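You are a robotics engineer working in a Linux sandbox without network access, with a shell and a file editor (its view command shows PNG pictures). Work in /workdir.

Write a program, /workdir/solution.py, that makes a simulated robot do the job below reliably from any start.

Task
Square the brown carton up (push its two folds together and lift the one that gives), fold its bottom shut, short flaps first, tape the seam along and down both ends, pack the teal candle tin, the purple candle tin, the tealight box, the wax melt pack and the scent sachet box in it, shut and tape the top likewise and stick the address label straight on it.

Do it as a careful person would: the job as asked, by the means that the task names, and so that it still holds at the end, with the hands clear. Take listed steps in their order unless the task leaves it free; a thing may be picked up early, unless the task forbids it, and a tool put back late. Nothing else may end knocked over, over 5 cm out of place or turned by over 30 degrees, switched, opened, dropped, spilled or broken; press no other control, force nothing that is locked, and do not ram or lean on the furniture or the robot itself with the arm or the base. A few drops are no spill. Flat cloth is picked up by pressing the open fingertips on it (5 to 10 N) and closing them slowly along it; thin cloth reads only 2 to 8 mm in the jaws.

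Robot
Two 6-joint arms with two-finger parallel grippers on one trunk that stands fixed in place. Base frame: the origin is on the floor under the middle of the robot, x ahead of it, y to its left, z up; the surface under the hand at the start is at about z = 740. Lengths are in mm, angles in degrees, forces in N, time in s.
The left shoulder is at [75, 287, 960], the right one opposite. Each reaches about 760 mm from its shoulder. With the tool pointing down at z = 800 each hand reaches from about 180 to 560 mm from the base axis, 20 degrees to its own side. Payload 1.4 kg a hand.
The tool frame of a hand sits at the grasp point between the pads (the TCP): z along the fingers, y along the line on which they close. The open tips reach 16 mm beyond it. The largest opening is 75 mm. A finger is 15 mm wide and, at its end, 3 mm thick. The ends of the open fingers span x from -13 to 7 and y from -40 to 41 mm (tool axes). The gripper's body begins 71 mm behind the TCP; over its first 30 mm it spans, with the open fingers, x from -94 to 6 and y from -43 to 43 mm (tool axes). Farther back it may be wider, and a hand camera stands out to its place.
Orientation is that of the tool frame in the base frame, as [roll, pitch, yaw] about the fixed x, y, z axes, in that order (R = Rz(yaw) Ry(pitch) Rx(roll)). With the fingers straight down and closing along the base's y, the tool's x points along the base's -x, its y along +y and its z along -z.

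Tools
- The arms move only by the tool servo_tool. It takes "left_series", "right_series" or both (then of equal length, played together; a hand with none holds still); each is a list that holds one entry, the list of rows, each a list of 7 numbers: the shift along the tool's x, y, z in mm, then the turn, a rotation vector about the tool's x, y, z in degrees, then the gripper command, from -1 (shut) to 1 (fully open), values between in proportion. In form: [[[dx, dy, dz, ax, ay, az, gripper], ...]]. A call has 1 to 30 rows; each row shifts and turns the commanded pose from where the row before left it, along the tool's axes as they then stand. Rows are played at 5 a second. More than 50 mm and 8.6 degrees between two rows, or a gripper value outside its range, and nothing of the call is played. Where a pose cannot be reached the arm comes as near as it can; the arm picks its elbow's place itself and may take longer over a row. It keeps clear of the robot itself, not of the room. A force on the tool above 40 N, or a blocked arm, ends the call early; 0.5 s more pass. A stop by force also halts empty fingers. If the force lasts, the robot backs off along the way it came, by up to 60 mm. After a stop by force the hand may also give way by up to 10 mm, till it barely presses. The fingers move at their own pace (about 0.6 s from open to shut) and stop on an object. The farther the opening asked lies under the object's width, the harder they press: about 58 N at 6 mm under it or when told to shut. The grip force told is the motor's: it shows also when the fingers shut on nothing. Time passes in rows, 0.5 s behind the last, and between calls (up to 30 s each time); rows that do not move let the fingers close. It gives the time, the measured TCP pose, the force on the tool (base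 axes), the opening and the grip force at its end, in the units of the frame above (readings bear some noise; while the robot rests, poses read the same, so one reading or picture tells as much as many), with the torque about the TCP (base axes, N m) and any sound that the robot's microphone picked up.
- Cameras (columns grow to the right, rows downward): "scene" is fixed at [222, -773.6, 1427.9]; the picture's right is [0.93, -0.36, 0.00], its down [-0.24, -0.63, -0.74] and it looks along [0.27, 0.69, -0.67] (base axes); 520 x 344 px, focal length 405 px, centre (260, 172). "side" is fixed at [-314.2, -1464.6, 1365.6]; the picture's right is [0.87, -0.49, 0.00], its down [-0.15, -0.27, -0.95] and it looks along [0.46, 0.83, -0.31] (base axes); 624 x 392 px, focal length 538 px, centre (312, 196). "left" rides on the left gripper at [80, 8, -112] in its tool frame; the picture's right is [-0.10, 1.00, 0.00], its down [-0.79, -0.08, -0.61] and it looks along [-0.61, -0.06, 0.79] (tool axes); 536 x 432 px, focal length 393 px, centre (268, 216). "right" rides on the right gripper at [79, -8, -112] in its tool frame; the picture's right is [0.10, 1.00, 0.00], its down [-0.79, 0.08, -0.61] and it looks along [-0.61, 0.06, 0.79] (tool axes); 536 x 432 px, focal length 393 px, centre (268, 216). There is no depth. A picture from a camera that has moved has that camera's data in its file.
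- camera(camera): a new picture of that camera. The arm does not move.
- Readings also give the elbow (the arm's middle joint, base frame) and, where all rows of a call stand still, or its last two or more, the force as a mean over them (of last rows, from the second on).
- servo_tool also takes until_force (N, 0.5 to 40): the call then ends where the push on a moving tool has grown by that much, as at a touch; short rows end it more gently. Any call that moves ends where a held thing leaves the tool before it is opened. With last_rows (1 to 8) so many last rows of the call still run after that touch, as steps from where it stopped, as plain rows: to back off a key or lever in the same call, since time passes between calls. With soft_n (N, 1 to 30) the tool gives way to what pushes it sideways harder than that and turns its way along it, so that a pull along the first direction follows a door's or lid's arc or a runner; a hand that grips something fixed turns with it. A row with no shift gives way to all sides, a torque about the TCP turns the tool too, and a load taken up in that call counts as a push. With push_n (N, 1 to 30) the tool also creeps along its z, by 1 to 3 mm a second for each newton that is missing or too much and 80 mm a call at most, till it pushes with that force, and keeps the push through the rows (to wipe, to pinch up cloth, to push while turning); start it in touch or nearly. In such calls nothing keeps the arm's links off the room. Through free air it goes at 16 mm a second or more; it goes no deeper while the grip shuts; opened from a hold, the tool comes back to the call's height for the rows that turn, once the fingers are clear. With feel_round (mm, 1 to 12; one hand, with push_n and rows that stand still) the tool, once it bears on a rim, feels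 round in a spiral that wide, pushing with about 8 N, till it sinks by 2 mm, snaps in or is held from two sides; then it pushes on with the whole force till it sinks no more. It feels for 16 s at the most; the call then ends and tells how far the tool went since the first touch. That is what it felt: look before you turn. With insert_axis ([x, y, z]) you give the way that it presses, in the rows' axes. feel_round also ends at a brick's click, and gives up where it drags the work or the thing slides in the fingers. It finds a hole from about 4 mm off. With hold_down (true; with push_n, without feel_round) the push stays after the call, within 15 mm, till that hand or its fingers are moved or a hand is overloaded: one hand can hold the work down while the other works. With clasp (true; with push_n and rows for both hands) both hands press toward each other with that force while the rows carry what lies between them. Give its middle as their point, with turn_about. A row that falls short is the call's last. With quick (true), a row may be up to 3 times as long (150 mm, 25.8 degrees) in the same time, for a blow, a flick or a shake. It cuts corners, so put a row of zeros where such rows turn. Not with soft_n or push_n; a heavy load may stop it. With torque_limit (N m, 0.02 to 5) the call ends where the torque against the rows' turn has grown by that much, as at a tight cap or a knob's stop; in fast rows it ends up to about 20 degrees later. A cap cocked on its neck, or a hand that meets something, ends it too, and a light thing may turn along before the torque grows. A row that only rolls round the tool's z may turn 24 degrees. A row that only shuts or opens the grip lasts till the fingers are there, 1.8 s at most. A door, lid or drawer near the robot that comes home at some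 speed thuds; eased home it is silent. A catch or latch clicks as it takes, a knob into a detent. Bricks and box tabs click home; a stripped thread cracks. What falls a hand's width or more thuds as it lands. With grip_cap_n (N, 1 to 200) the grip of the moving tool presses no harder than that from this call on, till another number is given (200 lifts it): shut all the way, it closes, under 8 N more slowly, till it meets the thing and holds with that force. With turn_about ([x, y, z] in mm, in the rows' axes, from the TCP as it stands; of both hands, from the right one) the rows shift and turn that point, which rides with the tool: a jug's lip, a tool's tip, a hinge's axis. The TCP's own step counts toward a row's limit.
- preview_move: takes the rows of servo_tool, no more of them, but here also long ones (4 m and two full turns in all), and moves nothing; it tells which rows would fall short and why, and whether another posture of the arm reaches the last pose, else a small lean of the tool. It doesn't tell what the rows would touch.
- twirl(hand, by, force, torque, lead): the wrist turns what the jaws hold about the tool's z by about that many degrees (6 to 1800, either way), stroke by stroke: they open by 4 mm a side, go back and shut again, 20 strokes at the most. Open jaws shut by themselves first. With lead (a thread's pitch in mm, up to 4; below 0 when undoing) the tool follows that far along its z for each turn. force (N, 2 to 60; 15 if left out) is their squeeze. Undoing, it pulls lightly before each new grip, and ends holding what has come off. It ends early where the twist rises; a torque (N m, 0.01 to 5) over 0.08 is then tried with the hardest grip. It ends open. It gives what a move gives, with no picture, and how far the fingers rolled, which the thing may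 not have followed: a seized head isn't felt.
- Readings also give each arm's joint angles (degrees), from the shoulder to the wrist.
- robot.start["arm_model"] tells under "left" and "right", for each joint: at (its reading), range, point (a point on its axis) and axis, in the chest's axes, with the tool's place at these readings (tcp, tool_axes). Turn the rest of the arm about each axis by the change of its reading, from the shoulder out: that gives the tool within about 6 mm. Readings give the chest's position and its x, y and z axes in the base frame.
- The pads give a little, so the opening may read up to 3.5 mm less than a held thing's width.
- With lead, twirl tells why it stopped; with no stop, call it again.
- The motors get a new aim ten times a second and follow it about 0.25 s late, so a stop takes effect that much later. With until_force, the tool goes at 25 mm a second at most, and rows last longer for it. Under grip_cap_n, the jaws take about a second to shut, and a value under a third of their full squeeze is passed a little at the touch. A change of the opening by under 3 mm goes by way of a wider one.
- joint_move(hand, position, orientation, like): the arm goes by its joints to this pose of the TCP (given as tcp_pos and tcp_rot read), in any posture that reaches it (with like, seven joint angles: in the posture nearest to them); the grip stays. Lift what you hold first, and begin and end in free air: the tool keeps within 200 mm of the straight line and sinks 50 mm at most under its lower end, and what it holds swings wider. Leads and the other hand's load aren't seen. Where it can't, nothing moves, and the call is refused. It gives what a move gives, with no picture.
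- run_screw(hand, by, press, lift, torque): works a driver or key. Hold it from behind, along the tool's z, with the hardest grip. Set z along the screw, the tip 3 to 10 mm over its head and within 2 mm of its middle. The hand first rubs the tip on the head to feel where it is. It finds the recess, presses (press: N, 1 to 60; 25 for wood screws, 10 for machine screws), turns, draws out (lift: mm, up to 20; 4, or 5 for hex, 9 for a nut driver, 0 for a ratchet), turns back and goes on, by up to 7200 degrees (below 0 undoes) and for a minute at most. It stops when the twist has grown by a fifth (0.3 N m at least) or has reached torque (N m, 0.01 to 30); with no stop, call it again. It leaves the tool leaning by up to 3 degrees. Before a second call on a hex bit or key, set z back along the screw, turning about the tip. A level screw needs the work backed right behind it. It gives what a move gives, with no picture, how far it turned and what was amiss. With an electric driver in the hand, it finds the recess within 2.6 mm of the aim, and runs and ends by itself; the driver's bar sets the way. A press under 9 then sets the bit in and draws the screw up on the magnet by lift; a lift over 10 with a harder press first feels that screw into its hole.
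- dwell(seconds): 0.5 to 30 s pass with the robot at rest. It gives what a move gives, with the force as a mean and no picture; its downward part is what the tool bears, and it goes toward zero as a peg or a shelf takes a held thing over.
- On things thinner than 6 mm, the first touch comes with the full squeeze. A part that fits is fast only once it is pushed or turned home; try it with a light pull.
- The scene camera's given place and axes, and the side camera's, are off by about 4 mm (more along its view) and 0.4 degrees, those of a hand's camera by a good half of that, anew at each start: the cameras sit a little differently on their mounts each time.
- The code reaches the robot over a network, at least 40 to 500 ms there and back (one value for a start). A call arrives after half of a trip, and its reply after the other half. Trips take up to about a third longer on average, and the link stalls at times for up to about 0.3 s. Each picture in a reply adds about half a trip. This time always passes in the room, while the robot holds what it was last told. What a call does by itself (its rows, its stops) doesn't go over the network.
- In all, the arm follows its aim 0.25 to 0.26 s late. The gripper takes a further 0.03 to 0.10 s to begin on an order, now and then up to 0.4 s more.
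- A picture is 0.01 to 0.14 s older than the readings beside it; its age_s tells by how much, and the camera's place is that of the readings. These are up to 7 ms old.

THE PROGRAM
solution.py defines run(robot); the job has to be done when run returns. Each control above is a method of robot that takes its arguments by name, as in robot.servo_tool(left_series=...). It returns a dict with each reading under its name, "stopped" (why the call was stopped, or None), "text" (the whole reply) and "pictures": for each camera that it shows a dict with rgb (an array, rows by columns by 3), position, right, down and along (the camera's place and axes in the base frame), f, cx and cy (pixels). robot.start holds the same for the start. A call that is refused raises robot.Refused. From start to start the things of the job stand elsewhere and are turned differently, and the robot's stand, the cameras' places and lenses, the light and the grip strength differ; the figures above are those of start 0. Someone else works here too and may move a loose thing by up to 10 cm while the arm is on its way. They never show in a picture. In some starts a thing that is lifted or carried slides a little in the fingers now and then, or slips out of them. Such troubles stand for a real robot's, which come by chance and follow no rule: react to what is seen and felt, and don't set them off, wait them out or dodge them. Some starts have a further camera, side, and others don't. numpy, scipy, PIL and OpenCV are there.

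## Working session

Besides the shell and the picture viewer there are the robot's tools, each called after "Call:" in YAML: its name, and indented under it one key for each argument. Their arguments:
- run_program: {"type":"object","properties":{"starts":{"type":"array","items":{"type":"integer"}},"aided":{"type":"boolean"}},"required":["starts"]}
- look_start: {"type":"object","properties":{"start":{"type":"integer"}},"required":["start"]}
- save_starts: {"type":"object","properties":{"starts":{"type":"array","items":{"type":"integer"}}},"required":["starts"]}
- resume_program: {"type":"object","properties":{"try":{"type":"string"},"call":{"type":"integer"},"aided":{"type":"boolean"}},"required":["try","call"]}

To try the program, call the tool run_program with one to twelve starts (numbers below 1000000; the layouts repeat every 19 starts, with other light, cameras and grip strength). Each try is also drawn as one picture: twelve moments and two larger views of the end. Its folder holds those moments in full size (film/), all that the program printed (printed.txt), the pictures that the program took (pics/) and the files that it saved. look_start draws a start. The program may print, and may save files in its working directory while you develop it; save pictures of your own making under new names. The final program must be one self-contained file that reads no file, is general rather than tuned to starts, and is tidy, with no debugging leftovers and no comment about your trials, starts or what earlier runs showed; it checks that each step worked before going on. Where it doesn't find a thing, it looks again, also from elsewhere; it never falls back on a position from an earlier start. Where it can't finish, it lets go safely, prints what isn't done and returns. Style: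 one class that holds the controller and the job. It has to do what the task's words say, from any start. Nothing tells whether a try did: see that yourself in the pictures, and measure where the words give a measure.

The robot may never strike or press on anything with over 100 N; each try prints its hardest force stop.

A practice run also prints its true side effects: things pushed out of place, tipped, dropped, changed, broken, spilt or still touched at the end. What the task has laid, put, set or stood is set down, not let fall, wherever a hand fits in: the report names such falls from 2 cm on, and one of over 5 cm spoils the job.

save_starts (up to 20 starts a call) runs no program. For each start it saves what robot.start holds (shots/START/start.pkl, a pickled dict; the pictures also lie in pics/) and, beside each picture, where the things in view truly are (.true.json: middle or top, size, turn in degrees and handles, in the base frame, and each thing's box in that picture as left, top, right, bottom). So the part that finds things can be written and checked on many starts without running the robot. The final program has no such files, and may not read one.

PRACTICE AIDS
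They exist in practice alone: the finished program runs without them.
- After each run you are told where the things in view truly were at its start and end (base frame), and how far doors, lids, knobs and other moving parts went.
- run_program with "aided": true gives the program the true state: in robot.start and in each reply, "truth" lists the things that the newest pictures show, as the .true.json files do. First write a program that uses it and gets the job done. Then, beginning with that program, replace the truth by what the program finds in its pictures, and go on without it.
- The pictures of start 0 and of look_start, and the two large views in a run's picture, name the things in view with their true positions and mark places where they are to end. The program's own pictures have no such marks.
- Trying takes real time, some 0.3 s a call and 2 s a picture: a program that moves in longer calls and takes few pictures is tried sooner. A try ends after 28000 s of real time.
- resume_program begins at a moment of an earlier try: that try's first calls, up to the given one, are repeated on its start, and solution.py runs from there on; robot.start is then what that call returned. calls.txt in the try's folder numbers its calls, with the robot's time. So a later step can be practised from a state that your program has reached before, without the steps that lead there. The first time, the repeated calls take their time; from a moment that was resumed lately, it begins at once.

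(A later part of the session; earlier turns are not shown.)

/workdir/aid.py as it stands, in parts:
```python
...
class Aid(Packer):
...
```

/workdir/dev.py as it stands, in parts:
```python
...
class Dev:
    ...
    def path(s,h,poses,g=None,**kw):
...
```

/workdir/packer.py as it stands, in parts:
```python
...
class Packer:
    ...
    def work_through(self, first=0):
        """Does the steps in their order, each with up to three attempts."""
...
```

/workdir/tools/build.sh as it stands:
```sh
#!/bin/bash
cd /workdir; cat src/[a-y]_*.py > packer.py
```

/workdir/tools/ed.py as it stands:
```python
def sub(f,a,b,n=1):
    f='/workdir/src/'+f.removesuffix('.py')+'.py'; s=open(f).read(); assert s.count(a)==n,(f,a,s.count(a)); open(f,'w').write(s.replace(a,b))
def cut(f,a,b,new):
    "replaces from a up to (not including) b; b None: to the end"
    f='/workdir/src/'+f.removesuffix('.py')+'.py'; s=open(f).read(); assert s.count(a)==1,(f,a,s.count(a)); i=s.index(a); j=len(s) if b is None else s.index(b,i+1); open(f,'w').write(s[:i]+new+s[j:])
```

```bash
cd /workdir; ls; wc -l src/*; grep -n "def " src/f_carton.py; nproc
```

```text
__pycache__
aid.py
dev.py
final.py
kin.py
packer.py
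pics
runs
shots
solution.py
src
start0
tools
view
      0 src/__pycache__
    325 src/a_head.py
    291 src/a_sight.py
    326 src/b_motion.py
    220 src/c_survey.py
    265 src/d_goods.py
    388 src/e_square.py
    390 src/f_carton.py
    116 src/g_label.py
    140 src/h_job.py
   2461 total
4:    def folding(self, short, ends, radii, asides, stances=STANCES, offset=0):
15:        def make(aside, *stances):
28:        def touched():
36:    def fold(self, paths, backer=None):
57:    def let_go(self, paths):
62:    def fold_short(self, width, pitches, ends, radii, asides, offset=0):
80:    def flare(self):
87:    def fold_long(self, ends, radii, folded, asides=(-30, 10, 45)):
103:    def shut_bottom(self):
111:    def shut_top(self):
128:    def gun_pose(self, place, mount, height=0):
136:    def handling(self, goal):
138:        def make(*mount):
144:    def take_gun(self, mounts, goal=None):
162:    def lay_gun(self, place):
173:    def regain_gun(self):
188:    def bring_gun(self, goal):
214:    def taping(self, along, height, lean, push=0, press=0):
222:    def align_roller(self):
242:    def roll(self, *aim):
253:    def heard(self, sound):
256:    def hold_flaps(self):
258:        def make(pitch, along):
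274:    def find_seam(self):
288:    def hold_aside(self, down):
292:        def make(along, *stance):
306:    def tape_up(self):
328:    def tape_down(self, level):
353:    def tape(self):
368:    def contrasts(self, ends=False):
387:    def taped(self):
2wc: src/__pycache__: Is a directory
```

```bash
cd /workdir; sed -n '/def gun_pose/,/def taping/p' src/f_carton.py; cat src/h_job.py; cat tools/final.py tools/full.py tools/w.sh
```

```text
    def gun_pose(self, place, mount, height=0):
        """The pose in which a hand holds the gun that lies at a place.

        The mount tells where on the handle the hand grips, and its yaw and pitch against the gun.
        """
        along, yaw, pitch = mount
        return within(place, along, GUN_GRIP[1], GUN_HEIGHT + height), tool(place[2] + yaw, pitch)

    def handling(self, goal):
        """The maker of the paths for taking the gun and for laying it down at a goal, if there is one."""
        def make(*mount):
            places = np.repeat([self.places[GUN], self.places[GUN] if goal is None else goal], 2, 0).T
            return {'right': self.gun_pose(places, mount, vec(70, 0, 0, 60))}

        return make

    def take_gun(self, mounts, goal=None):
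        """Takes the gun with a mount from these ranges, so that it can be laid down at the goal."""
        self.mount = self.approach(GUN, self.handling(goal), mounts, lambda: self.obstacles('table', GUN),
                                   lambda: self.blocks['table'], 52, ['right'])
        if self.gun_home is None:
            self.gun_home = self.places[GUN]
        self.settle('right', self.gun_pose(self.places[GUN], self.mount, 50))
        self.descend('right', self.gun_pose(self.places[GUN], self.mount), 17)
        self.set_grip('right', 0, rest=2, grip_cap_n=200)
        self.log('gun', self.width('right'))
        if self.state['stopped'] or abs(self.width('right') - 22) > 2.5:
            raise Slipped
        grip, rot = vec(self.mount[0], *GUN_GRIP[1:]), tool(*self.mount[1:])
        self.held['right'] = np.column_stack([(GUN_BALLS[:, :3] - grip) @ rot, GUN_BALLS[:, 3]])
        self.weight['right'] = (GUN_CENTRE - grip) @ rot
        del self.blocks[GUN]
        self.shift('right', 60 * UP, step=20)

    def lay_gun(self, place):
        """Lays the gun down at a place."""
        down = self.gun_pose(place, self.mount)
        self.settle_over('right', down, 30)
        self.move('right', down, step=10)
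        self.held['right'] = self.weight['right'] = None
        self.move('right', down)
        self.set_grip('right', 52)
        self.shift('right', 70 * UP, step=20)
        self.note(GUN, place)

    def regain_gun(self):
        """Lets go of the carton, lays the gun down if the hand still has it, and finds it again."""
        if 'left' in self.holding:
            self.reshape((153, self.top, 50))
        self.holding.clear()
        self.free('left')
        self.park('left')
        if self.held['right'] is not None and self.width('right') > 5:
            self.free('right')
            self.lay_gun(self.places[GUN])
        self.held['right'] = self.weight['right'] = None
        self.set_grip('right', 52)
        self.free('right')
        self.seek(GUN)

    def bring_gun(self, goal):
        """Lays the gun at a place, unless it is there. One that lies far out is drawn in, one askew turned in stages."""
        for tries in range(10):
            turned = wrap(goal[2] - self.places[GUN][2])
            if np.linalg.norm((goal - self.places[GUN])[:2]) < 22 + 2 * tries and abs(turned) < 5 + tries:
                return
            choices = [(goal, 0, 1)]
            if self.reach(GUN) < 480 or tries > 4:
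                halfway = vec(*self.ready[:2], self.places[GUN][2] + np.clip(turned, -60, 60))
                choices += [(goal, 0, 25), (halfway, 0, 25), (halfway, 180, 25)]
            for place, yaw, play in choices:
                mounts = [(-125, -58, -57), (yaw - play, yaw, yaw + play), (-25, -10, 20) if yaw else (5, 15, 52)]
                if self.plan(self.handling(place), mounts, self.obstacles('table', GUN), self.blocks['table'], 52)[1] > -0.1:
                    break
            else:
                self.draw_in('right', GUN)
                continue
            try:
                self.take_gun(mounts, place)
                self.lay_gun(place)
                if not self.spot(GUN, [self.look('right')]):
                    self.seek(GUN)
            except Slipped:
                self.regain_gun()
        raise Failed('the tape gun could not be laid in its place')

    def taping(self, along, height, lean, push=0, press=0):

    # The job

    def locate(self):
        """Takes the hands out of the way and finds the carton."""
        for hand in HANDS:
            self.park(hand)
        if not self.spot(CARTON, [self.look('scene')]):
            self.seek(CARTON)

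    def bring(self, goal, height=0, leeway=1):
        """Takes the carton to a place, unless it is about there. A squared one is clasped at this height."""
        for tries in range(5):
            self.locate()
            if (np.abs(self.places[CARTON] - goal) < vec(12, 15, 3) * (leeway + tries / 2)).all():
                return
            if height:
                self.shove(goal, [(0, height + rise) for rise in (1.5, *[5.5] * 6, 2.5)])
            else:
                self.drag(goal)
        raise Failed('the carton could not be brought to its place')

    def prepare(self):
        self.survey()
        self.lay_out()
        self.log('layout', self.front, self.flat, self.work, self.final, self.places[CARTON], self.places[LABEL], self.places[GUN])

    def square_up(self):
        self.clear_zone()
        for _ in range(5):
            self.bring(self.flat)
            if self.square():
                if self.spot(CARTON, [self.look('scene')]):
                    return
                self.shapes[CARTON] = SHAPES[CARTON]
        raise Failed('the carton does not open')

    def upend(self):
        """Stands the carton on its top flaps and sees to it that its walls are square."""
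        for _ in range(7):
            if self.form == TUBE:
                self.stand_up(TUBE, UPENDED)
            elif abs(self.skew) > 8:
                self.true_up(self.skew)
            elif (np.abs(self.places[CARTON] - self.work) > (45, 55, 12)).any():
                self.bring(self.work, 0.55 * self.top, 2)
            else:
                return
            self.inspect(UPENDED, TUBE)
        raise Failed('the carton could not be stood up square')

    def seal(self, place):
        for _ in range(5):
            self.bring_gun(self.ready)
            self.bring(place, 0.55 * self.top)
            try:
                self.tape()
            except (Slipped, Failed):
                self.log('trouble', __import__('traceback').format_exc(limit=-2))
                self.regain_gun()
                continue
            if self.taped():
                return
        raise Failed('the tape does not cover the seam')

    def right_way_up(self):
        """Tips the carton on its side and stands it on its taped bottom. It may swing on to that by itself."""
        for _ in range(6):
            if self.form == LYING:
                self.stand_up(LYING, UPRIGHT)
            else:
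                self.bring(self.work, 0.55 * self.top)
                self.shove(self.work, TIPPING)
            if self.inspect(LYING, SEALED) == SEALED and self.contrasts()[0].mean() < 0.12:
                self.reshape(UPRIGHT)
                self.bring(self.work, 0.55 * self.top, 3)
                return
        raise Failed('the carton could not be stood on its bottom')

    def tidy_up(self):
        if self.gun_home is not None:
            self.bring_gun(self.gun_home)
        for hand in HANDS:
            self.park(hand)

    def back_off(self):
        """Puts what the hands hold back where it lay, and takes them out of the way."""
        if self.weight['right'] is not None:
            self.regain_gun()
        self.holding.clear()
        for hand in HANDS:
            if self.held[hand] is not None:
                name, pose = self.taken
                if self.width(hand) > 5:
                    self.settle_over(hand, pose, 50)
                    self.put(hand, name, pose)
                    self.note(name, self.places[name])
                self.lose(hand, name)
            self.free(hand)
        for hand in HANDS:
            self.park(hand)

    def attempt(self, step, *arguments):
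        """Does a step. Returns what went wrong, or None."""
        try:
            step(*arguments)
        except Exception as trouble:
            self.log('trouble', __import__('traceback').format_exc(limit=-4))
            return str(trouble) or type(trouble).__name__
        return None

    def work_through(self, first=0):
        """Does the steps in their order, each with up to three attempts."""
        steps = [('find the things', self.prepare),
                 ('square the carton', self.square_up),
                 ('upend it', self.upend),
                 ("fold the bottom's short flaps and far flap", self.shut_bottom),
                 ("fold the bottom's near flap", self.fold_long, (0, 90), (-6, 55), 50),
                 ('tape the bottom', lambda: self.seal(self.work)),
                 ('stand the carton upright', self.right_way_up),
                 *((f'pack the {name}', self.pack, name) for name in GOODS),
                 ("fold the top's short flaps and near flap", self.shut_top),
                 ("fold the top's far flap", self.fold_long, (90, 0), (55, -6), 50),
                 ('tape the top', lambda: self.seal(self.final)),
                 ('lay the label on', self.stick_label),
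                 ('press it down straight', self.smooth_label),
                 ('put the tape gun back', self.tidy_up)]
        for k, (_, *step) in enumerate(steps):
            if k < first: continue
            for _ in range(3):
                trouble = self.attempt(*step)
                if not trouble:
                    break
                self.attempt(self.back_off)
            else:
                self.attempt(self.tidy_up)
                print(f'Gave up: {trouble}. Not done:', '; '.join(what for what, *_ in steps[k:]))
                return
            self.save(__import__('aid').STEPS[k])
        print('The job is done.')
"strips the development lines off packer.py and writes final.py"
import ast,re
src=open('/workdir/packer.py').read(); lines=src.split('\n'); drop=set()
for n in ast.walk(ast.parse(src)):
    if isinstance(n,ast.Expr) and isinstance(n.value,ast.Call) and ast.unparse(n.value.func) in('self.log','self.save','self.cam','cv2.imwrite'): drop|=set(range(n.lineno-1,n.end_lineno))
out='\n'.join(l for k,l in enumerate(lines) if k not in drop and 'if k < first' not in l).replace('work_through(self, first=0)','work_through(self)')
out=out.rstrip()+'\n\n\ndef run(robot):\n    Packer(robot).work_through()\n'
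assert '__import__' not in out; compile(out,'f','exec'); open('/workdir/final.py','w').write(out); print(len(out.split('\n')),'lines; over 120:',sum(len(l)>120 for l in out.split('\n')))
import sys; sys.path.insert(0,'/workdir')
from aid import *
class A(Aid):
    def shut_top(s):
        if s.test: s.test=0; s.flare()
        super().shut_top()
@main
def run(robot):
    p=A(robot); p.test=int(robot.start['left_tcp_pos'][0])%3==0; GOODSLOG[0]=LABELLOG[0]=1; p.work_through()
#!/bin/bash
cd /workdir; tools/build.sh; export OMP_NUM_THREADS=1; A=(); B=(); k=0; for s in "$@"; do if ((k++%2)); then B+=($s); else A+=($s); fi; done
python tools/whole.py ${A[@]} > view/w1.txt 2>&1 & python tools/whole.py ${B[@]} > view/w2.txt 2>&1; wait
cat view/w1.txt view/w2.txt | grep -v -E '^ *$|^ +[~^]+$' | sed 's/fake: out of range/OOR/' | uniq -w 8 | cut -c1-220
```

```bash
cd /workdir; cat > view/e1.py <<'E'
import sys; sys.path.insert(0,'/workdir/tools')
from ed import *
sub('f_carton',"choices = [(goal, 0, 1)]","choices = [(goal, 0, 1), (goal, 180, 1)]")
sub('f_carton',"choices += [(goal, 0, 25), (halfway, 0, 25), (halfway, 180, 25)]","choices += [(place, yaw, 25) for place in (goal, halfway) for yaw in (0, 180)]")
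E
python3 view/e1.py; time tools/w.sh 2 0 4 5 8 12 14 15 | grep -v slack | uniq | head -60
```

```text
The job is done.
2 flat [ 335. -240.  -95.] work [ 405. -230.  -61.] final [ 425. -220.  -65.] 35s
   |square stand_up:-0.56 
 stand_up:0.31 |upend folding:0.32 |far |shut handling:-4.71 
 handling:0.05 
 |tape |upright |goods |near2 |shut2 |tape2 |laid |label handling:-4.70 
 handling:0.14 
 |gun
The job is done.
4 flat [ 410. -240.  -88.] work [ 400. -160.  -56.] final [ 435. -200.  -64.] 27s
   |square |upend folding:0.40 |far |shut |tape |upright |teal |purple |tealight |wax carrying:0.43 |scent |end
The job is done.
8 flat [ 410. -200.  -98.] work [ 400. -160.  -56.] final [ 435. -200.  -64.] 28s
   |square |upend folding:0.42 |far |shut |tape |upright |goods |end
OOR right [-2. 72. 22. 66. 89. -3.]
The job is done.
14 flat [ 385. -320.  -98.] work [ 390. -215.  -60.] final [ 425. -235.  -65.] 30s
   |square |upend folding:0.33 |far |shut |tape |upright |teal |purple |tealight |wax carrying:0.30 |scent |near2 |shut2 hold_aside:0.53 |tape2 |laid |label |gun
The job is done.
0 flat [ 400. -215.  -88.] work [ 400. -160.  -56.] final [ 435. -200.  -64.] 28s
   |square |upend folding:0.38 |far |shut |tape |upright |goods |end
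The job is done.
5 flat [ 410. -300.  -88.] work [ 400. -160.  -56.] final [ 435. -200.  -64.] 28s
   |square |upend folding:0.36 |far |shut |tape |upright |goods |end
The job is done.
12 flat [ 385. -260.  -91.] work [ 400. -160.  -56.] final [ 435. -200.  -64.] 28s
   |square |upend folding:0.35 |far |shut |tape |upright |goods |end
The job is done.
15 flat [ 385. -300.  -98.] work [ 390. -200.  -59.] final [ 425. -228.  -62.] 26s
   |square |upend folding:0.37 |far |shut |tape |upright |goods |near2 |shut2 hold_aside:0.36 |tape2 |laid |label |gun
real	2m0.368s
user	3m44.727s
sys	0m3.771s
```

```bash
cd /workdir; cat > tools/full.py <<'E'
import sys; sys.path.insert(0,'/workdir')
from aid import *
@main
def run(robot):
    p=Aid(robot); GOODSLOG[0]=LABELLOG[0]=1; p.work_through()
E
tools/build.sh; cp tools/full.py solution.py; cat aid.py
```

```text
"development wrapper: truth, logging, saved state"
import sys,os,builtins,pickle,traceback,time
sys.path.insert(0,'/workdir')
from packer import *
import packer,dev
from dev import f0,f1,ypr
np.set_printoptions(precision=1,suppress=True,linewidth=170)
print=dev.print
def draw(v,sets,colour=(0,255,0)):
    im=v.rgb[:,:,::-1].copy(); im[v.clear==0]//=2
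    for parts in sets:
        for part in parts:
            if ((part-v.camera[0])@v.camera[1])[:,2].min()>10: cv2.polylines(im,[cv2.convexHull(np.int32(np.round(project(v,part)*16)))],True,colour,1,cv2.LINE_AA,4)
    return im[::-1,::-1].copy() if v.name in HANDS else im
def near(r):
    H=[]
    for h in HANDS:
        pose=(vec(*r[h+'_tcp_pos']),Rotation.from_euler('xyz',r[h+'_tcp_rot'],degrees=True).as_matrix()); H.append(hull(h,inverse(h,pose),r[h+'_grip_width']))
    (a,ra),(b,rb)=H; D=np.linalg.norm(a[:,None]-b,axis=-1)-ra[:,None]-rb; i,j=np.unravel_index(D.argmin(),D.shape)
    open('/workdir/view/meets.txt','a').write(repr([r[h+k] for h in HANDS for k in('_tcp_pos','_tcp_rot','_grip_width')])+'\n')
    return f'gap {D.min():.0f} balls {i-len(a)},{j-len(b)}'
WALL_T={}; CPU0=[0]; CAP=[2250]
class Capped(BaseException): pass
class Aid(Packer):
    def __init__(s,robot):
        s.T={}; s.calls=0; s.views=[]; s.seen=[]
        class R:
            start=robot.start; Refused=robot.Refused
            def __getattr__(_,k):
                def f(**kw):
                    t=time.time(); r=getattr(robot,k)(**kw); s.calls+=1; s.keep(r); kk=k[:3]+('F' if 'until_force' in kw else ''); w=WALL_T.setdefault(kk,[0,0,0]); w[0]+=1; w[1]+=time.time()-t; w[2]+=max([len(v[0]) for n,v in kw.items() if 'series' in n]+[5*kw.get('seconds',0)])
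                    if r.get('time_s',0)>CAP[0]: print('CAPPED'); raise Capped
                    if k=='camera': s.pic=r['pictures'][kw['camera']]
                    if r.get('stopped'): print('  STOP',s.calls,r['stopped'])
                    for kk,v in r.items():
                        if 'out of reach' in kk: print('  !!',s.calls,kk[:5],v[:90],near(r) if 'other arm' in v else '')
                        if 'heard' in kk and 'rip' not in v: print('  sound',s.calls,v)
                    return r
                return f
        super().__init__(R()); s.keep(robot.start)
    def keep(s,r):
        if r.get('truth'):
            s.seen=r['truth']
            for t in r['truth']:
                n=t['name']
                if n=='candle tin':
                    d=[(np.linalg.norm(np.subtract(s.T[k]['centre'],t['centre']))+abs(wrap(s.T[k]['yaw']-t['yaw']))*.2 if k in s.T else 45,k) for k in('tin0','tin1')]; n=min(d)[1]
                s.T[n]=t
    def cam(s,c):
        try: return s.robot.camera(camera=c)
        except s.robot.Refused: pass
    def look(s,c):
        v=super().look(c); v.rgb=s.pic['rgb']; v.call=s.calls; return v
    def dump(s,tag):
        "pickles the views taken since the last dump"
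        for v in s.views: v.patches={}
        pickle.dump((s.views,s.fields()),open(f'{tag}.views','wb')); s.views=[]
    def fields(s): return {k:v for k,v in s.__dict__.items() if k not in('robot','views','pic')}
    def save(s,tag):
        pickle.dump(s.fields(),open(f'{tag}.state','wb')); print('#####',tag,'call',s.calls,'t',s.state['time_s'],'wall',*[f'{k}:{v[0]}/{v[2]:.0f}/{v[1]:.0f}s' for k,v in WALL_T.items()],f'cpu {time.process_time()-CPU0[0]:.0f}s'); WALL_T.clear(); CPU0[0]=time.process_time()
    def load(s,path): s.__dict__.update(pickle.load(open('/workdir/runs/'+path+'.state','rb')))
    def tr(s):
        o=[]
        W={t['name'].split()[2]:t for t in s.seen if t['name'].endswith(' wall')}
        if VERB[0] and W and not any(t['name']=='brown carton' for t in s.seen):
            n,t=list(W.items())[0]; o.append(f"{n}{f0(t['centre'])}a{np.degrees(np.arcsin(abs(t['axis'][2]))):.0f}")
        for t in s.seen:
            n=t['name']
            if n=='brown carton': o.append(f"C{f0(t['centre'])}y{t['yaw']:.0f}t{t['tilt']}")
            elif GOODSLOG[0] and n in('candle tin',TEALIGHTS,WAX,SACHET) and CARTON in s.places and np.linalg.norm(t['centre'][:2]-s.places[CARTON][:2])<130:
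                C=s.T.get('brown carton inside'); pl=vec(*C['top'][:2],C['yaw']) if C else s.places[CARTON]
                o.append(n[0]+f0((vec(*t['centre'])-within(pl,0,0,0))@rz(pl[2]))+f"y{wrap(t['yaw']-pl[2],180):.0f}t{t.get('tilt')}")
            elif n=='address label' and LABELLOG[0] and t['centre'][2]>820: o.append(f"A{f0(t['centre'])}y{t['yaw']:.0f}t{t.get('tilt')}")
            elif n=='red tape gun' and t['centre'][2]>775: o.append(f"G{f0(t['centre'])}t{t['tilt']}")
            elif 'moves' in t and 'carton' in n and abs(t['now'])>3: o.append(''.join(w[0] for w in n.replace('back','k').split()[2:])+f"={t['now']:.0f}")
        return ' '.join(sorted(o))
    def log(s,tag,*a):
        print(s.calls,tag,*a,*[h[0].upper()+f0(s.tip(h))+f0(s.force(h)) for h in HANDS if abs(s.tip(h)[1])<540 or s.tip(h)[0]>130],s.tr())
def main(f):
    def run(robot):
        try: f(robot)
        except Exception: print(traceback.format_exc(limit=-5)); builtins.print('EXC')
        except Capped: builtins.print('CAPPED')
    return run
def why(p,hand,path,solid,touched=(),width=None,other=None):
    q=inverse(hand,(np.array([x[0] for x in path]),np.array([x[1] for x in path]))); c,r=p.hull(hand,q,width)
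    o=[f'{hand} slack {slack(q).min():.0f}@{slack(q).argmin()} q{q[slack(q).argmin()].round()}']
    names={id(b):n for n,B in p.blocks.items() for b in B}
    for nm,B,k0 in (('solid',solid,0),('touched',touched,len(r)-BEHIND)):
        if not len(B) or np.isnan(q).any(): continue
        D=np.array([[clearance(c[:,k:k+1],r[k:k+1],[b]) for k in range(k0,len(r))] for b in B]); i=np.unravel_index(D.argmin(),D.shape)
        o.append(f'{nm} {D.min():.0f} {names.get(id(B[i[0]]),i[0])} ball {i[1]+k0-len(r)} moment {i[2]}')
    q2=p.joints(OTHER[hand])[None] if other is None else inverse(OTHER[hand],(np.array([x[0] for x in other]),np.array([x[1] for x in other])))
    g=spacing((c,r),p.hull(OTHER[hand],q2,None if other is None else width)); o.append(f'gap {g.min():.0f}@{g.argmin()}')
    return '; '.join(o)
def _plan(s,make,ranges,solid,touched=(),width=None,*a,**k):
    t=time.process_time(); x,mark=Packer.plan(s,make,ranges,solid,touched,width,*a,**k); who=make.__qualname__.split('.')[1]
    if who=='opening' and not hasattr(s,'zone'): return x,mark
    if who not in('peek','carrying') or mark<0.6: print(s.calls,'plan',who,f'{mark:.2f}',x.round(),f'{time.process_time()-t:.1f}s')
    if mark<0.4:
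        paths=spelled(make,x)
        for h in paths: print('    why',why(s,h,paths[h],solid,touched,width,paths.get(OTHER[h])))
    return x,mark
Aid.plan=_plan
def _spot(s,name,views,*a):
    b=s.places.get(name); ok=Packer.spot(s,name,views,*a); c,parts=s.shapes[name]
    if ok:
        pl=s.places[name]; a,sh=match(views,c,placed(parts,pl))
        print(s.calls,'spot',name,f0(pl),'moved',None if b is None else f0(pl-b),f'{a:.2f} {sh:.2f}','err',s.err(name))
    else: print(s.calls,'spot',name,'FAILED')
    for v in views:
        if hasattr(v,'rgb'): cv2.imwrite(f'v{v.call:03d}_{v.name}.jpg',draw(v,[placed(parts,s.places[name])] if name in s.places else []))
    return ok
Aid.spot=_spot
def _err(s,name):
    pl=s.places[name]
    if 'tin' in name: T=[t for k,t in s.T.items() if k.startswith('tin')]; t=min(T,key=lambda t:np.linalg.norm(t['centre'][:2]-pl[:2])) if T else None
    else: t=s.T.get({CARTON:'brown carton',GUN:'red tape gun',LABEL:'address label'}.get(name,name))
    if t is None: return None
    c=vec(*t['centre']); y=t['yaw']+90*(name==LABEL)
    if name==CARTON:
        if s.shapes[name][1][0][:,2].max()<20:
            if t not in s.seen: return '?'
            c=c+rz(y)@vec(78.5,-2,0)
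        else:
            W={t['name'].split()[2]:t for t in s.seen if t['name'].endswith(' wall')}
            if 'left' in W and 'right' in W: a,b=(vec(*W[k]['centre']) for k in('left','right')); c=(a+b)/2; y=heading(b-a)
            elif 'back' in W and t in s.seen: c=(c+W['back']['centre'])/2
            else: return '?'
    return f0([*(pl[:2]-c[:2]),0 if 'tin' in name else wrap(pl[2]-y,180)])
Aid.err=_err
def resume(robot,path):
    r=robot.dwell(seconds=0.5); robot.start.update(r); p=Aid(robot); st=p.state; p.load(path); p.state=st; p.calls+=1; p.aim={h:true_pose(h,p.command[h],p.error[h]) for h in HANDS} if 'aim' not in pickle.load(open('/workdir/runs/'+path+'.state','rb')) else p.aim; return p
VERB=[0]; GOODSLOG=[0]; LABELLOG=[0]
def _play(s,paths,*a,**k):
    if VERB[0]==2 and len(paths)==2 and len(paths['left'])>3:
        for goals in zip(*paths.values()):
            r=_play(s,{h:[g] for h,g in zip(paths,goals)},*a,**k)
        return r
    r=Packer.play(s,paths,*a,**k)
    if VERB[0]: print('   ',s.calls,*[h[0].upper()+f0(s.tip(h))+'lag'+f1(s.lag(h))+f0(s.force(h)) for h in paths],s.tr())
    return r
Aid.play=_play
STEPS='survey square upend far shut tape upright teal purple tealight wax scent near2 shut2 tape2 laid label gun'.split()
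def auto(robot):
    "resumes from the newest saved state that has this time and pose; returns the packer and the next step"
    import glob
    for f in sorted(glob.glob('/workdir/runs/*/*.state'),reverse=True)[:3000]:
        try: st=pickle.load(open(f,'rb'))['state']
        except Exception: continue
        if abs(st['time_s']-robot.start['time_s'])<8 and all(np.linalg.norm(np.subtract(st[h+'_tcp_pos'],robot.start[h+'_tcp_pos']))<6 for h in HANDS):
            path=f[len('/workdir/runs/'):-6]; print('from',path); tag=path.split('/')[1]
            return resume(robot,path),STEPS.index(tag)+1 if tag in STEPS else tag
    raise Exception('no state')
def ends(p):
    for h in HANDS: p.park(h)
    p.look('scene')
    p.peek('left',p.on_carton(-107,0,-40),300,(0,45,0)); p.park('left')
    p.peek('right',p.on_carton(107,0,-40),300,(70,20,0)); p.park('right')
def _marked(name):
    def f(s,*a,**k):
        if hasattr(s,'pic'): pickle.dump(s.fields(),open(f'{name}@{s.calls}.state','wb'))
        loud=name in LOUD_IN and not VERB[0]
        if loud: VERB[0]=1
        try: return getattr(super(Aid,s),name)(*a,**k)
        finally:
            if loud: VERB[0]=0
    return f
LOUD_IN=set()
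for _n in 'square stand_up shove fold_long tape take_gun stow true_up draw_in drag carry take_label tape_up tape_down fold hold_flaps'.split(): setattr(Aid,_n,_marked(_n))
```

Call:
run_program:
  starts: [19,20,21,22,23,24,25,26,27,28,30,31]
  aided: true

```text
start 19: the program ran to its end; ended at 1734 s after 859 calls; force stops 0; side effects: none; picture: runs/104_start19/film.png
truly, at the start (base frame, mm): brown carton middle [471.0, -198.0, 742.0], turned -90.0 degrees; candle tin middle [322.0, 179.0, 759.0], turned 124.0 degrees; brown carton inside top [427.0, -198.0, 818.0], turned -90.0 degrees; candle tin middle [620.0, -54.0, 759.0], turned -35.0 degrees; tealight box middle [451.0, 22.0, 758.0], turned 11.0 degrees; wax melt pack middle [431.0, 267.0, 752.0], turned -58.0 degrees; scent sachet box middle [311.0, -8.0, 751.0], turned -95.0 degrees; address label middle [563.0, 68.0, 815.0], turned -92.0 degrees; brown carton left bottom flap middle [386.0, -168.0, 748.0], turned to 0.0 degrees (shut 90.0, open 0.0); brown carton front bottom flap middle [382.0, -198.0, 742.0], turned to 0.0 degrees (shut 90.0, open 0.0); brown carton back bottom flap middle [383.0, -348.0, 751.0], turned to 0.0 degrees (shut 90.0, open 0.0); brown carton left wall middle [471.0, -168.0, 748.0], turned to 2.0 degrees (shut 90.0, open 0.0); brown carton right bottom flap middle [387.0, -378.0, 744.0], turned to -0.0 degrees (shut 90.0, open 0.0); brown carton back wall middle [472.0, -348.0, 751.0], turned to 178.0 degrees (shut 90.0, open 0.0); brown carton right wall middle [472.0, -378.0, 744.0], turned to 2.0 degrees (shut 90.0, open 0.0); brown carton left top flap middle [556.0, -167.0, 748.0], turned to 0.0 degrees (shut 90.0, open 0.0)
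truly, at the end (base frame, mm): brown carton middle [504.0, -165.0, 792.0], turned -64.0 degrees; candle tin middle [458.0, -146.0, 766.0], turned -137.0 degrees; brown carton inside top [435.0, -199.0, 748.0], turned -64.0 degrees; candle tin middle [484.0, -197.0, 765.0], turned -39.0 degrees; tealight box middle [417.0, -209.0, 765.0], turned -62.0 degrees; wax melt pack middle [401.0, -182.0, 795.0], turned 112.0 degrees; address label middle [390.0, -175.0, 845.0], turned -153.0 degrees
truly, parts that move: brown carton left bottom flap turns from 90 (shut) to 0 (open) degrees: 0 at the start, 0 to 159.6 on the way, 89.7 at the end; brown carton front bottom flap turns from 90 (shut) to 0 (open) degrees: 0 at the start, -0.2 to 90.5 on the way, 90 at the end; brown carton back bottom flap turns from 90 (shut) to 0 (open) degrees: 0 at the start, -14.2 to 90.4 on the way, 90 at the end; brown carton left wall turns from 90 (shut) to 0 (open) degrees: 2 at the start, 2 to 135 on the way, 88.7 at the end; brown carton right bottom flap turns from 90 (shut) to 0 (open) degrees: -0 at the start, -0 to 154.2 on the way, 89.7 at the end; brown carton back wall turns from 90 (shut) to 0 (open) degrees: 178 at the start, 45 to 178 on the way, 91.3 at the end; brown carton right wall turns from 90 (shut) to 0 (open) degrees: 2 at the start, 2 to 135 on the way, 88.7 at the end; brown carton left top flap turns from 90 (shut) to 0 (open) degrees: 0 at the start, 0 to 108.9 on the way, 90 at the end
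The job is done.

start 20: the program ran to its end; ended at 1732 s after 933 calls; force stops 0; side effects: none; picture: runs/104_start20/film.png
truly, at the start (base frame, mm): brown carton middle [377.0, -168.0, 742.0], turned -69.0 degrees; candle tin middle [433.0, 64.0, 759.0], turned -116.0 degrees; brown carton inside top [336.0, -184.0, 818.0], turned -69.0 degrees; candle tin middle [584.0, 137.0, 759.0], turned -112.0 degrees; tealight box middle [344.0, 69.0, 758.0], turned -67.0 degrees; wax melt pack middle [256.0, 222.0, 752.0], turned -105.0 degrees; scent sachet box middle [466.0, 188.0, 751.0], turned -145.0 degrees; address label middle [553.0, -14.0, 815.0], turned -120.0 degrees; brown carton left bottom flap middle [287.0, -170.0, 748.0], turned to 0.0 degrees (shut 90.0, open 0.0); brown carton left wall middle [367.0, -140.0, 748.0], turned to 2.0 degrees (shut 90.0, open 0.0); brown carton front bottom flap middle [294.0, -199.0, 742.0], turned to 0.0 degrees (shut 90.0, open 0.0); brown carton left top flap middle [446.0, -110.0, 748.0], turned to 0.0 degrees (shut 90.0, open 0.0); brown carton back bottom flap middle [347.0, -340.0, 751.0], turned to 0.0 degrees (shut 90.0, open 0.0); brown carton back wall middle [430.0, -308.0, 751.0], turned to 178.0 degrees (shut 90.0, open 0.0); brown carton front top flap middle [461.0, -137.0, 742.0], turned to 0.0 degrees (shut 90.0, open 0.0); brown carton right bottom flap middle [362.0, -366.0, 744.0], turned to -0.0 degrees (shut 90.0, open 0.0)
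truly, at the end (base frame, mm): brown carton middle [485.0, -194.0, 792.0], turned -63.0 degrees; candle tin middle [431.0, -176.0, 766.0], turned 2.0 degrees; brown carton inside top [417.0, -229.0, 748.0], turned -63.0 degrees; candle tin middle [460.0, -226.0, 765.0], turned -56.0 degrees; tealight box middle [392.0, -239.0, 765.0], turned -62.0 degrees; wax melt pack middle [384.0, -216.0, 795.0], turned 118.0 degrees; scent sachet box middle [439.0, -196.0, 796.0], turned -64.0 degrees; address label middle [364.0, -205.0, 845.0], turned -153.0 degrees
truly, parts that move: brown carton left bottom flap turns from 90 (shut) to 0 (open) degrees: 0 at the start, 0 to 159.8 on the way, 89.7 at the end; brown carton left wall turns from 90 (shut) to 0 (open) degrees: 2 at the start, 2 to 135 on the way, 88.6 at the end; brown carton front bottom flap turns from 90 (shut) to 0 (open) degrees: 0 at the start, -1.5 to 90.5 on the way, 90 at the end; brown carton left top flap turns from 90 (shut) to 0 (open) degrees: 0 at the start, 0 to 111.6 on the way, 89.9 at the end; brown carton back bottom flap turns from 90 (shut) to 0 (open) degrees: 0 at the start, -14.1 to 90.5 on the way, 90 at the end; brown carton back wall turns from 90 (shut) to 0 (open) degrees: 178 at the start, 45 to 178 on the way, 91.4 at the end; brown carton front top flap turns from 90 (shut) to 0 (open) degrees: 0 at the start, -14.9 to 90.3 on the way, 90.2 at the end; brown carton right bottom flap turns from 90 (shut) to 0 (open) degrees: -0 at the start, -0 to 154.4 on the way, 89.7 at the end
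The job is done.

start 21: the program ran to its end; ended at 462 s after 268 calls; force stops 0; side effects: none; picture: runs/104_start21/film.png
truly, at the start (base frame, mm): brown carton middle [323.0, -225.0, 742.0], turned -90.0 degrees; candle tin middle [361.0, 0.0, 759.0], turned -98.0 degrees; brown carton inside top [278.0, -225.0, 818.0], turned -90.0 degrees; candle tin middle [392.0, 83.0, 759.0], turned 67.0 degrees; tealight box middle [497.0, -110.0, 758.0], turned -101.0 degrees; wax melt pack middle [379.0, 208.0, 752.0], turned -154.0 degrees; scent sachet box middle [230.0, 93.0, 751.0], turned 160.0 degrees; address label middle [466.0, 10.0, 815.0], turned -90.0 degrees; label feeder middle [499.0, 10.0, 777.0], turned -90.0 degrees; brown carton left wall middle [323.0, -195.0, 748.0], turned to 2.0 degrees (shut 90.0, open 0.0); brown carton left bottom flap middle [238.0, -195.0, 748.0], turned to 0.0 degrees (shut 90.0, open 0.0); brown carton front bottom flap middle [234.0, -225.0, 742.0], turned to 0.0 degrees (shut 90.0, open 0.0); brown carton left top flap middle [408.0, -195.0, 748.0], turned to 0.0 degrees (shut 90.0, open 0.0); brown carton front top flap middle [412.0, -225.0, 742.0], turned to 0.0 degrees (shut 90.0, open 0.0); brown carton back wall middle [323.0, -375.0, 751.0], turned to 178.0 degrees (shut 90.0, open 0.0); brown carton back bottom flap middle [234.0, -375.0, 751.0], turned to 0.0 degrees (shut 90.0, open 0.0)
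truly, at the end (base frame, mm): brown carton middle [394.0, -232.0, 742.0], turned -57.0 degrees; candle tin middle [311.0, 105.0, 759.0], turned 70.0 degrees; brown carton inside top [357.0, -257.0, 818.0], turned -57.0 degrees; candle tin middle [396.0, 106.0, 759.0], turned 63.0 degrees; tealight box middle [245.0, -16.0, 758.0], turned -95.0 degrees; wax melt pack middle [379.0, 208.0, 752.0], turned -154.0 degrees; scent sachet box middle [230.0, 93.0, 751.0], turned 160.0 degrees; address label middle [466.0, 10.0, 815.0], turned -90.0 degrees; red tape gun middle [357.0, -626.0, 769.0], turned 10.0 degrees; brown carton back bottom flap middle [327.0, -292.0, 894.0], turned to 1.3 degrees (shut 90.0, open 0.0); brown carton right bottom flap middle [386.0, -373.0, 818.0], turned to -0.0 degrees (shut 90.0, open 0.0); brown carton front bottom flap middle [320.0, -281.0, 743.0], turned to 1.3 degrees (shut 90.0, open 0.0); brown carton left bottom flap middle [268.0, -195.0, 819.0], turned to 0.0 degrees (shut 90.0, open 0.0); brown carton back wall middle [401.0, -243.0, 895.0], turned to 95.0 degrees (shut 90.0, open 0.0); brown carton right wall middle [457.0, -327.0, 818.0], turned to 85.0 degrees (shut 90.0, open 0.0)
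truly, parts that move: brown carton left wall turns from 90 (shut) to 0 (open) degrees: 2 at the start, 2 to 135 on the way, 85 at the end; brown carton left bottom flap turns from 90 (shut) to 0 (open) degrees: 0 at the start, 0 to 0 on the way, 0 at the end; brown carton front bottom flap turns from 90 (shut) to 0 (open) degrees: 0 at the start, 0 to 3.2 on the way, 1.3 at the end; brown carton left top flap turns from 90 (shut) to 0 (open) degrees: 0 at the start, 0 to 11.2 on the way, 1.3 at the end; brown carton front top flap turns from 90 (shut) to 0 (open) degrees: 0 at the start, 0 to 0.2 on the way, 0.2 at the end; brown carton back wall turns from 90 (shut) to 0 (open) degrees: 178 at the start, 45 to 178 on the way, 95 at the end; brown carton back bottom flap turns from 90 (shut) to 0 (open) degrees: 0 at the start, 0 to 8.2 on the way, 1.3 at the end; brown carton back top flap turns from 90 (shut) to 0 (open) degrees: 0 at the start, -6.7 to 0 on the way, -1.1 at the end
Gave up: the left hand was stopped on its way. Not done: upend it; fold the bottom's short flaps and far flap; fold the bottom's near flap; tape the bottom; stand the carton upright; pack the teal candle tin; pack the purple candle tin; pack the tealight box; pack the wax melt pack; pack the scent sachet box; fold the top's short flaps and near flap; fold the top's far flap; tape the top; lay the label on; press it down straight; put the tape gun back

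start 22: the program ran to its end; ended at 518 s after 235 calls; force stops 0; side effects: none; picture: runs/104_start22/film.png
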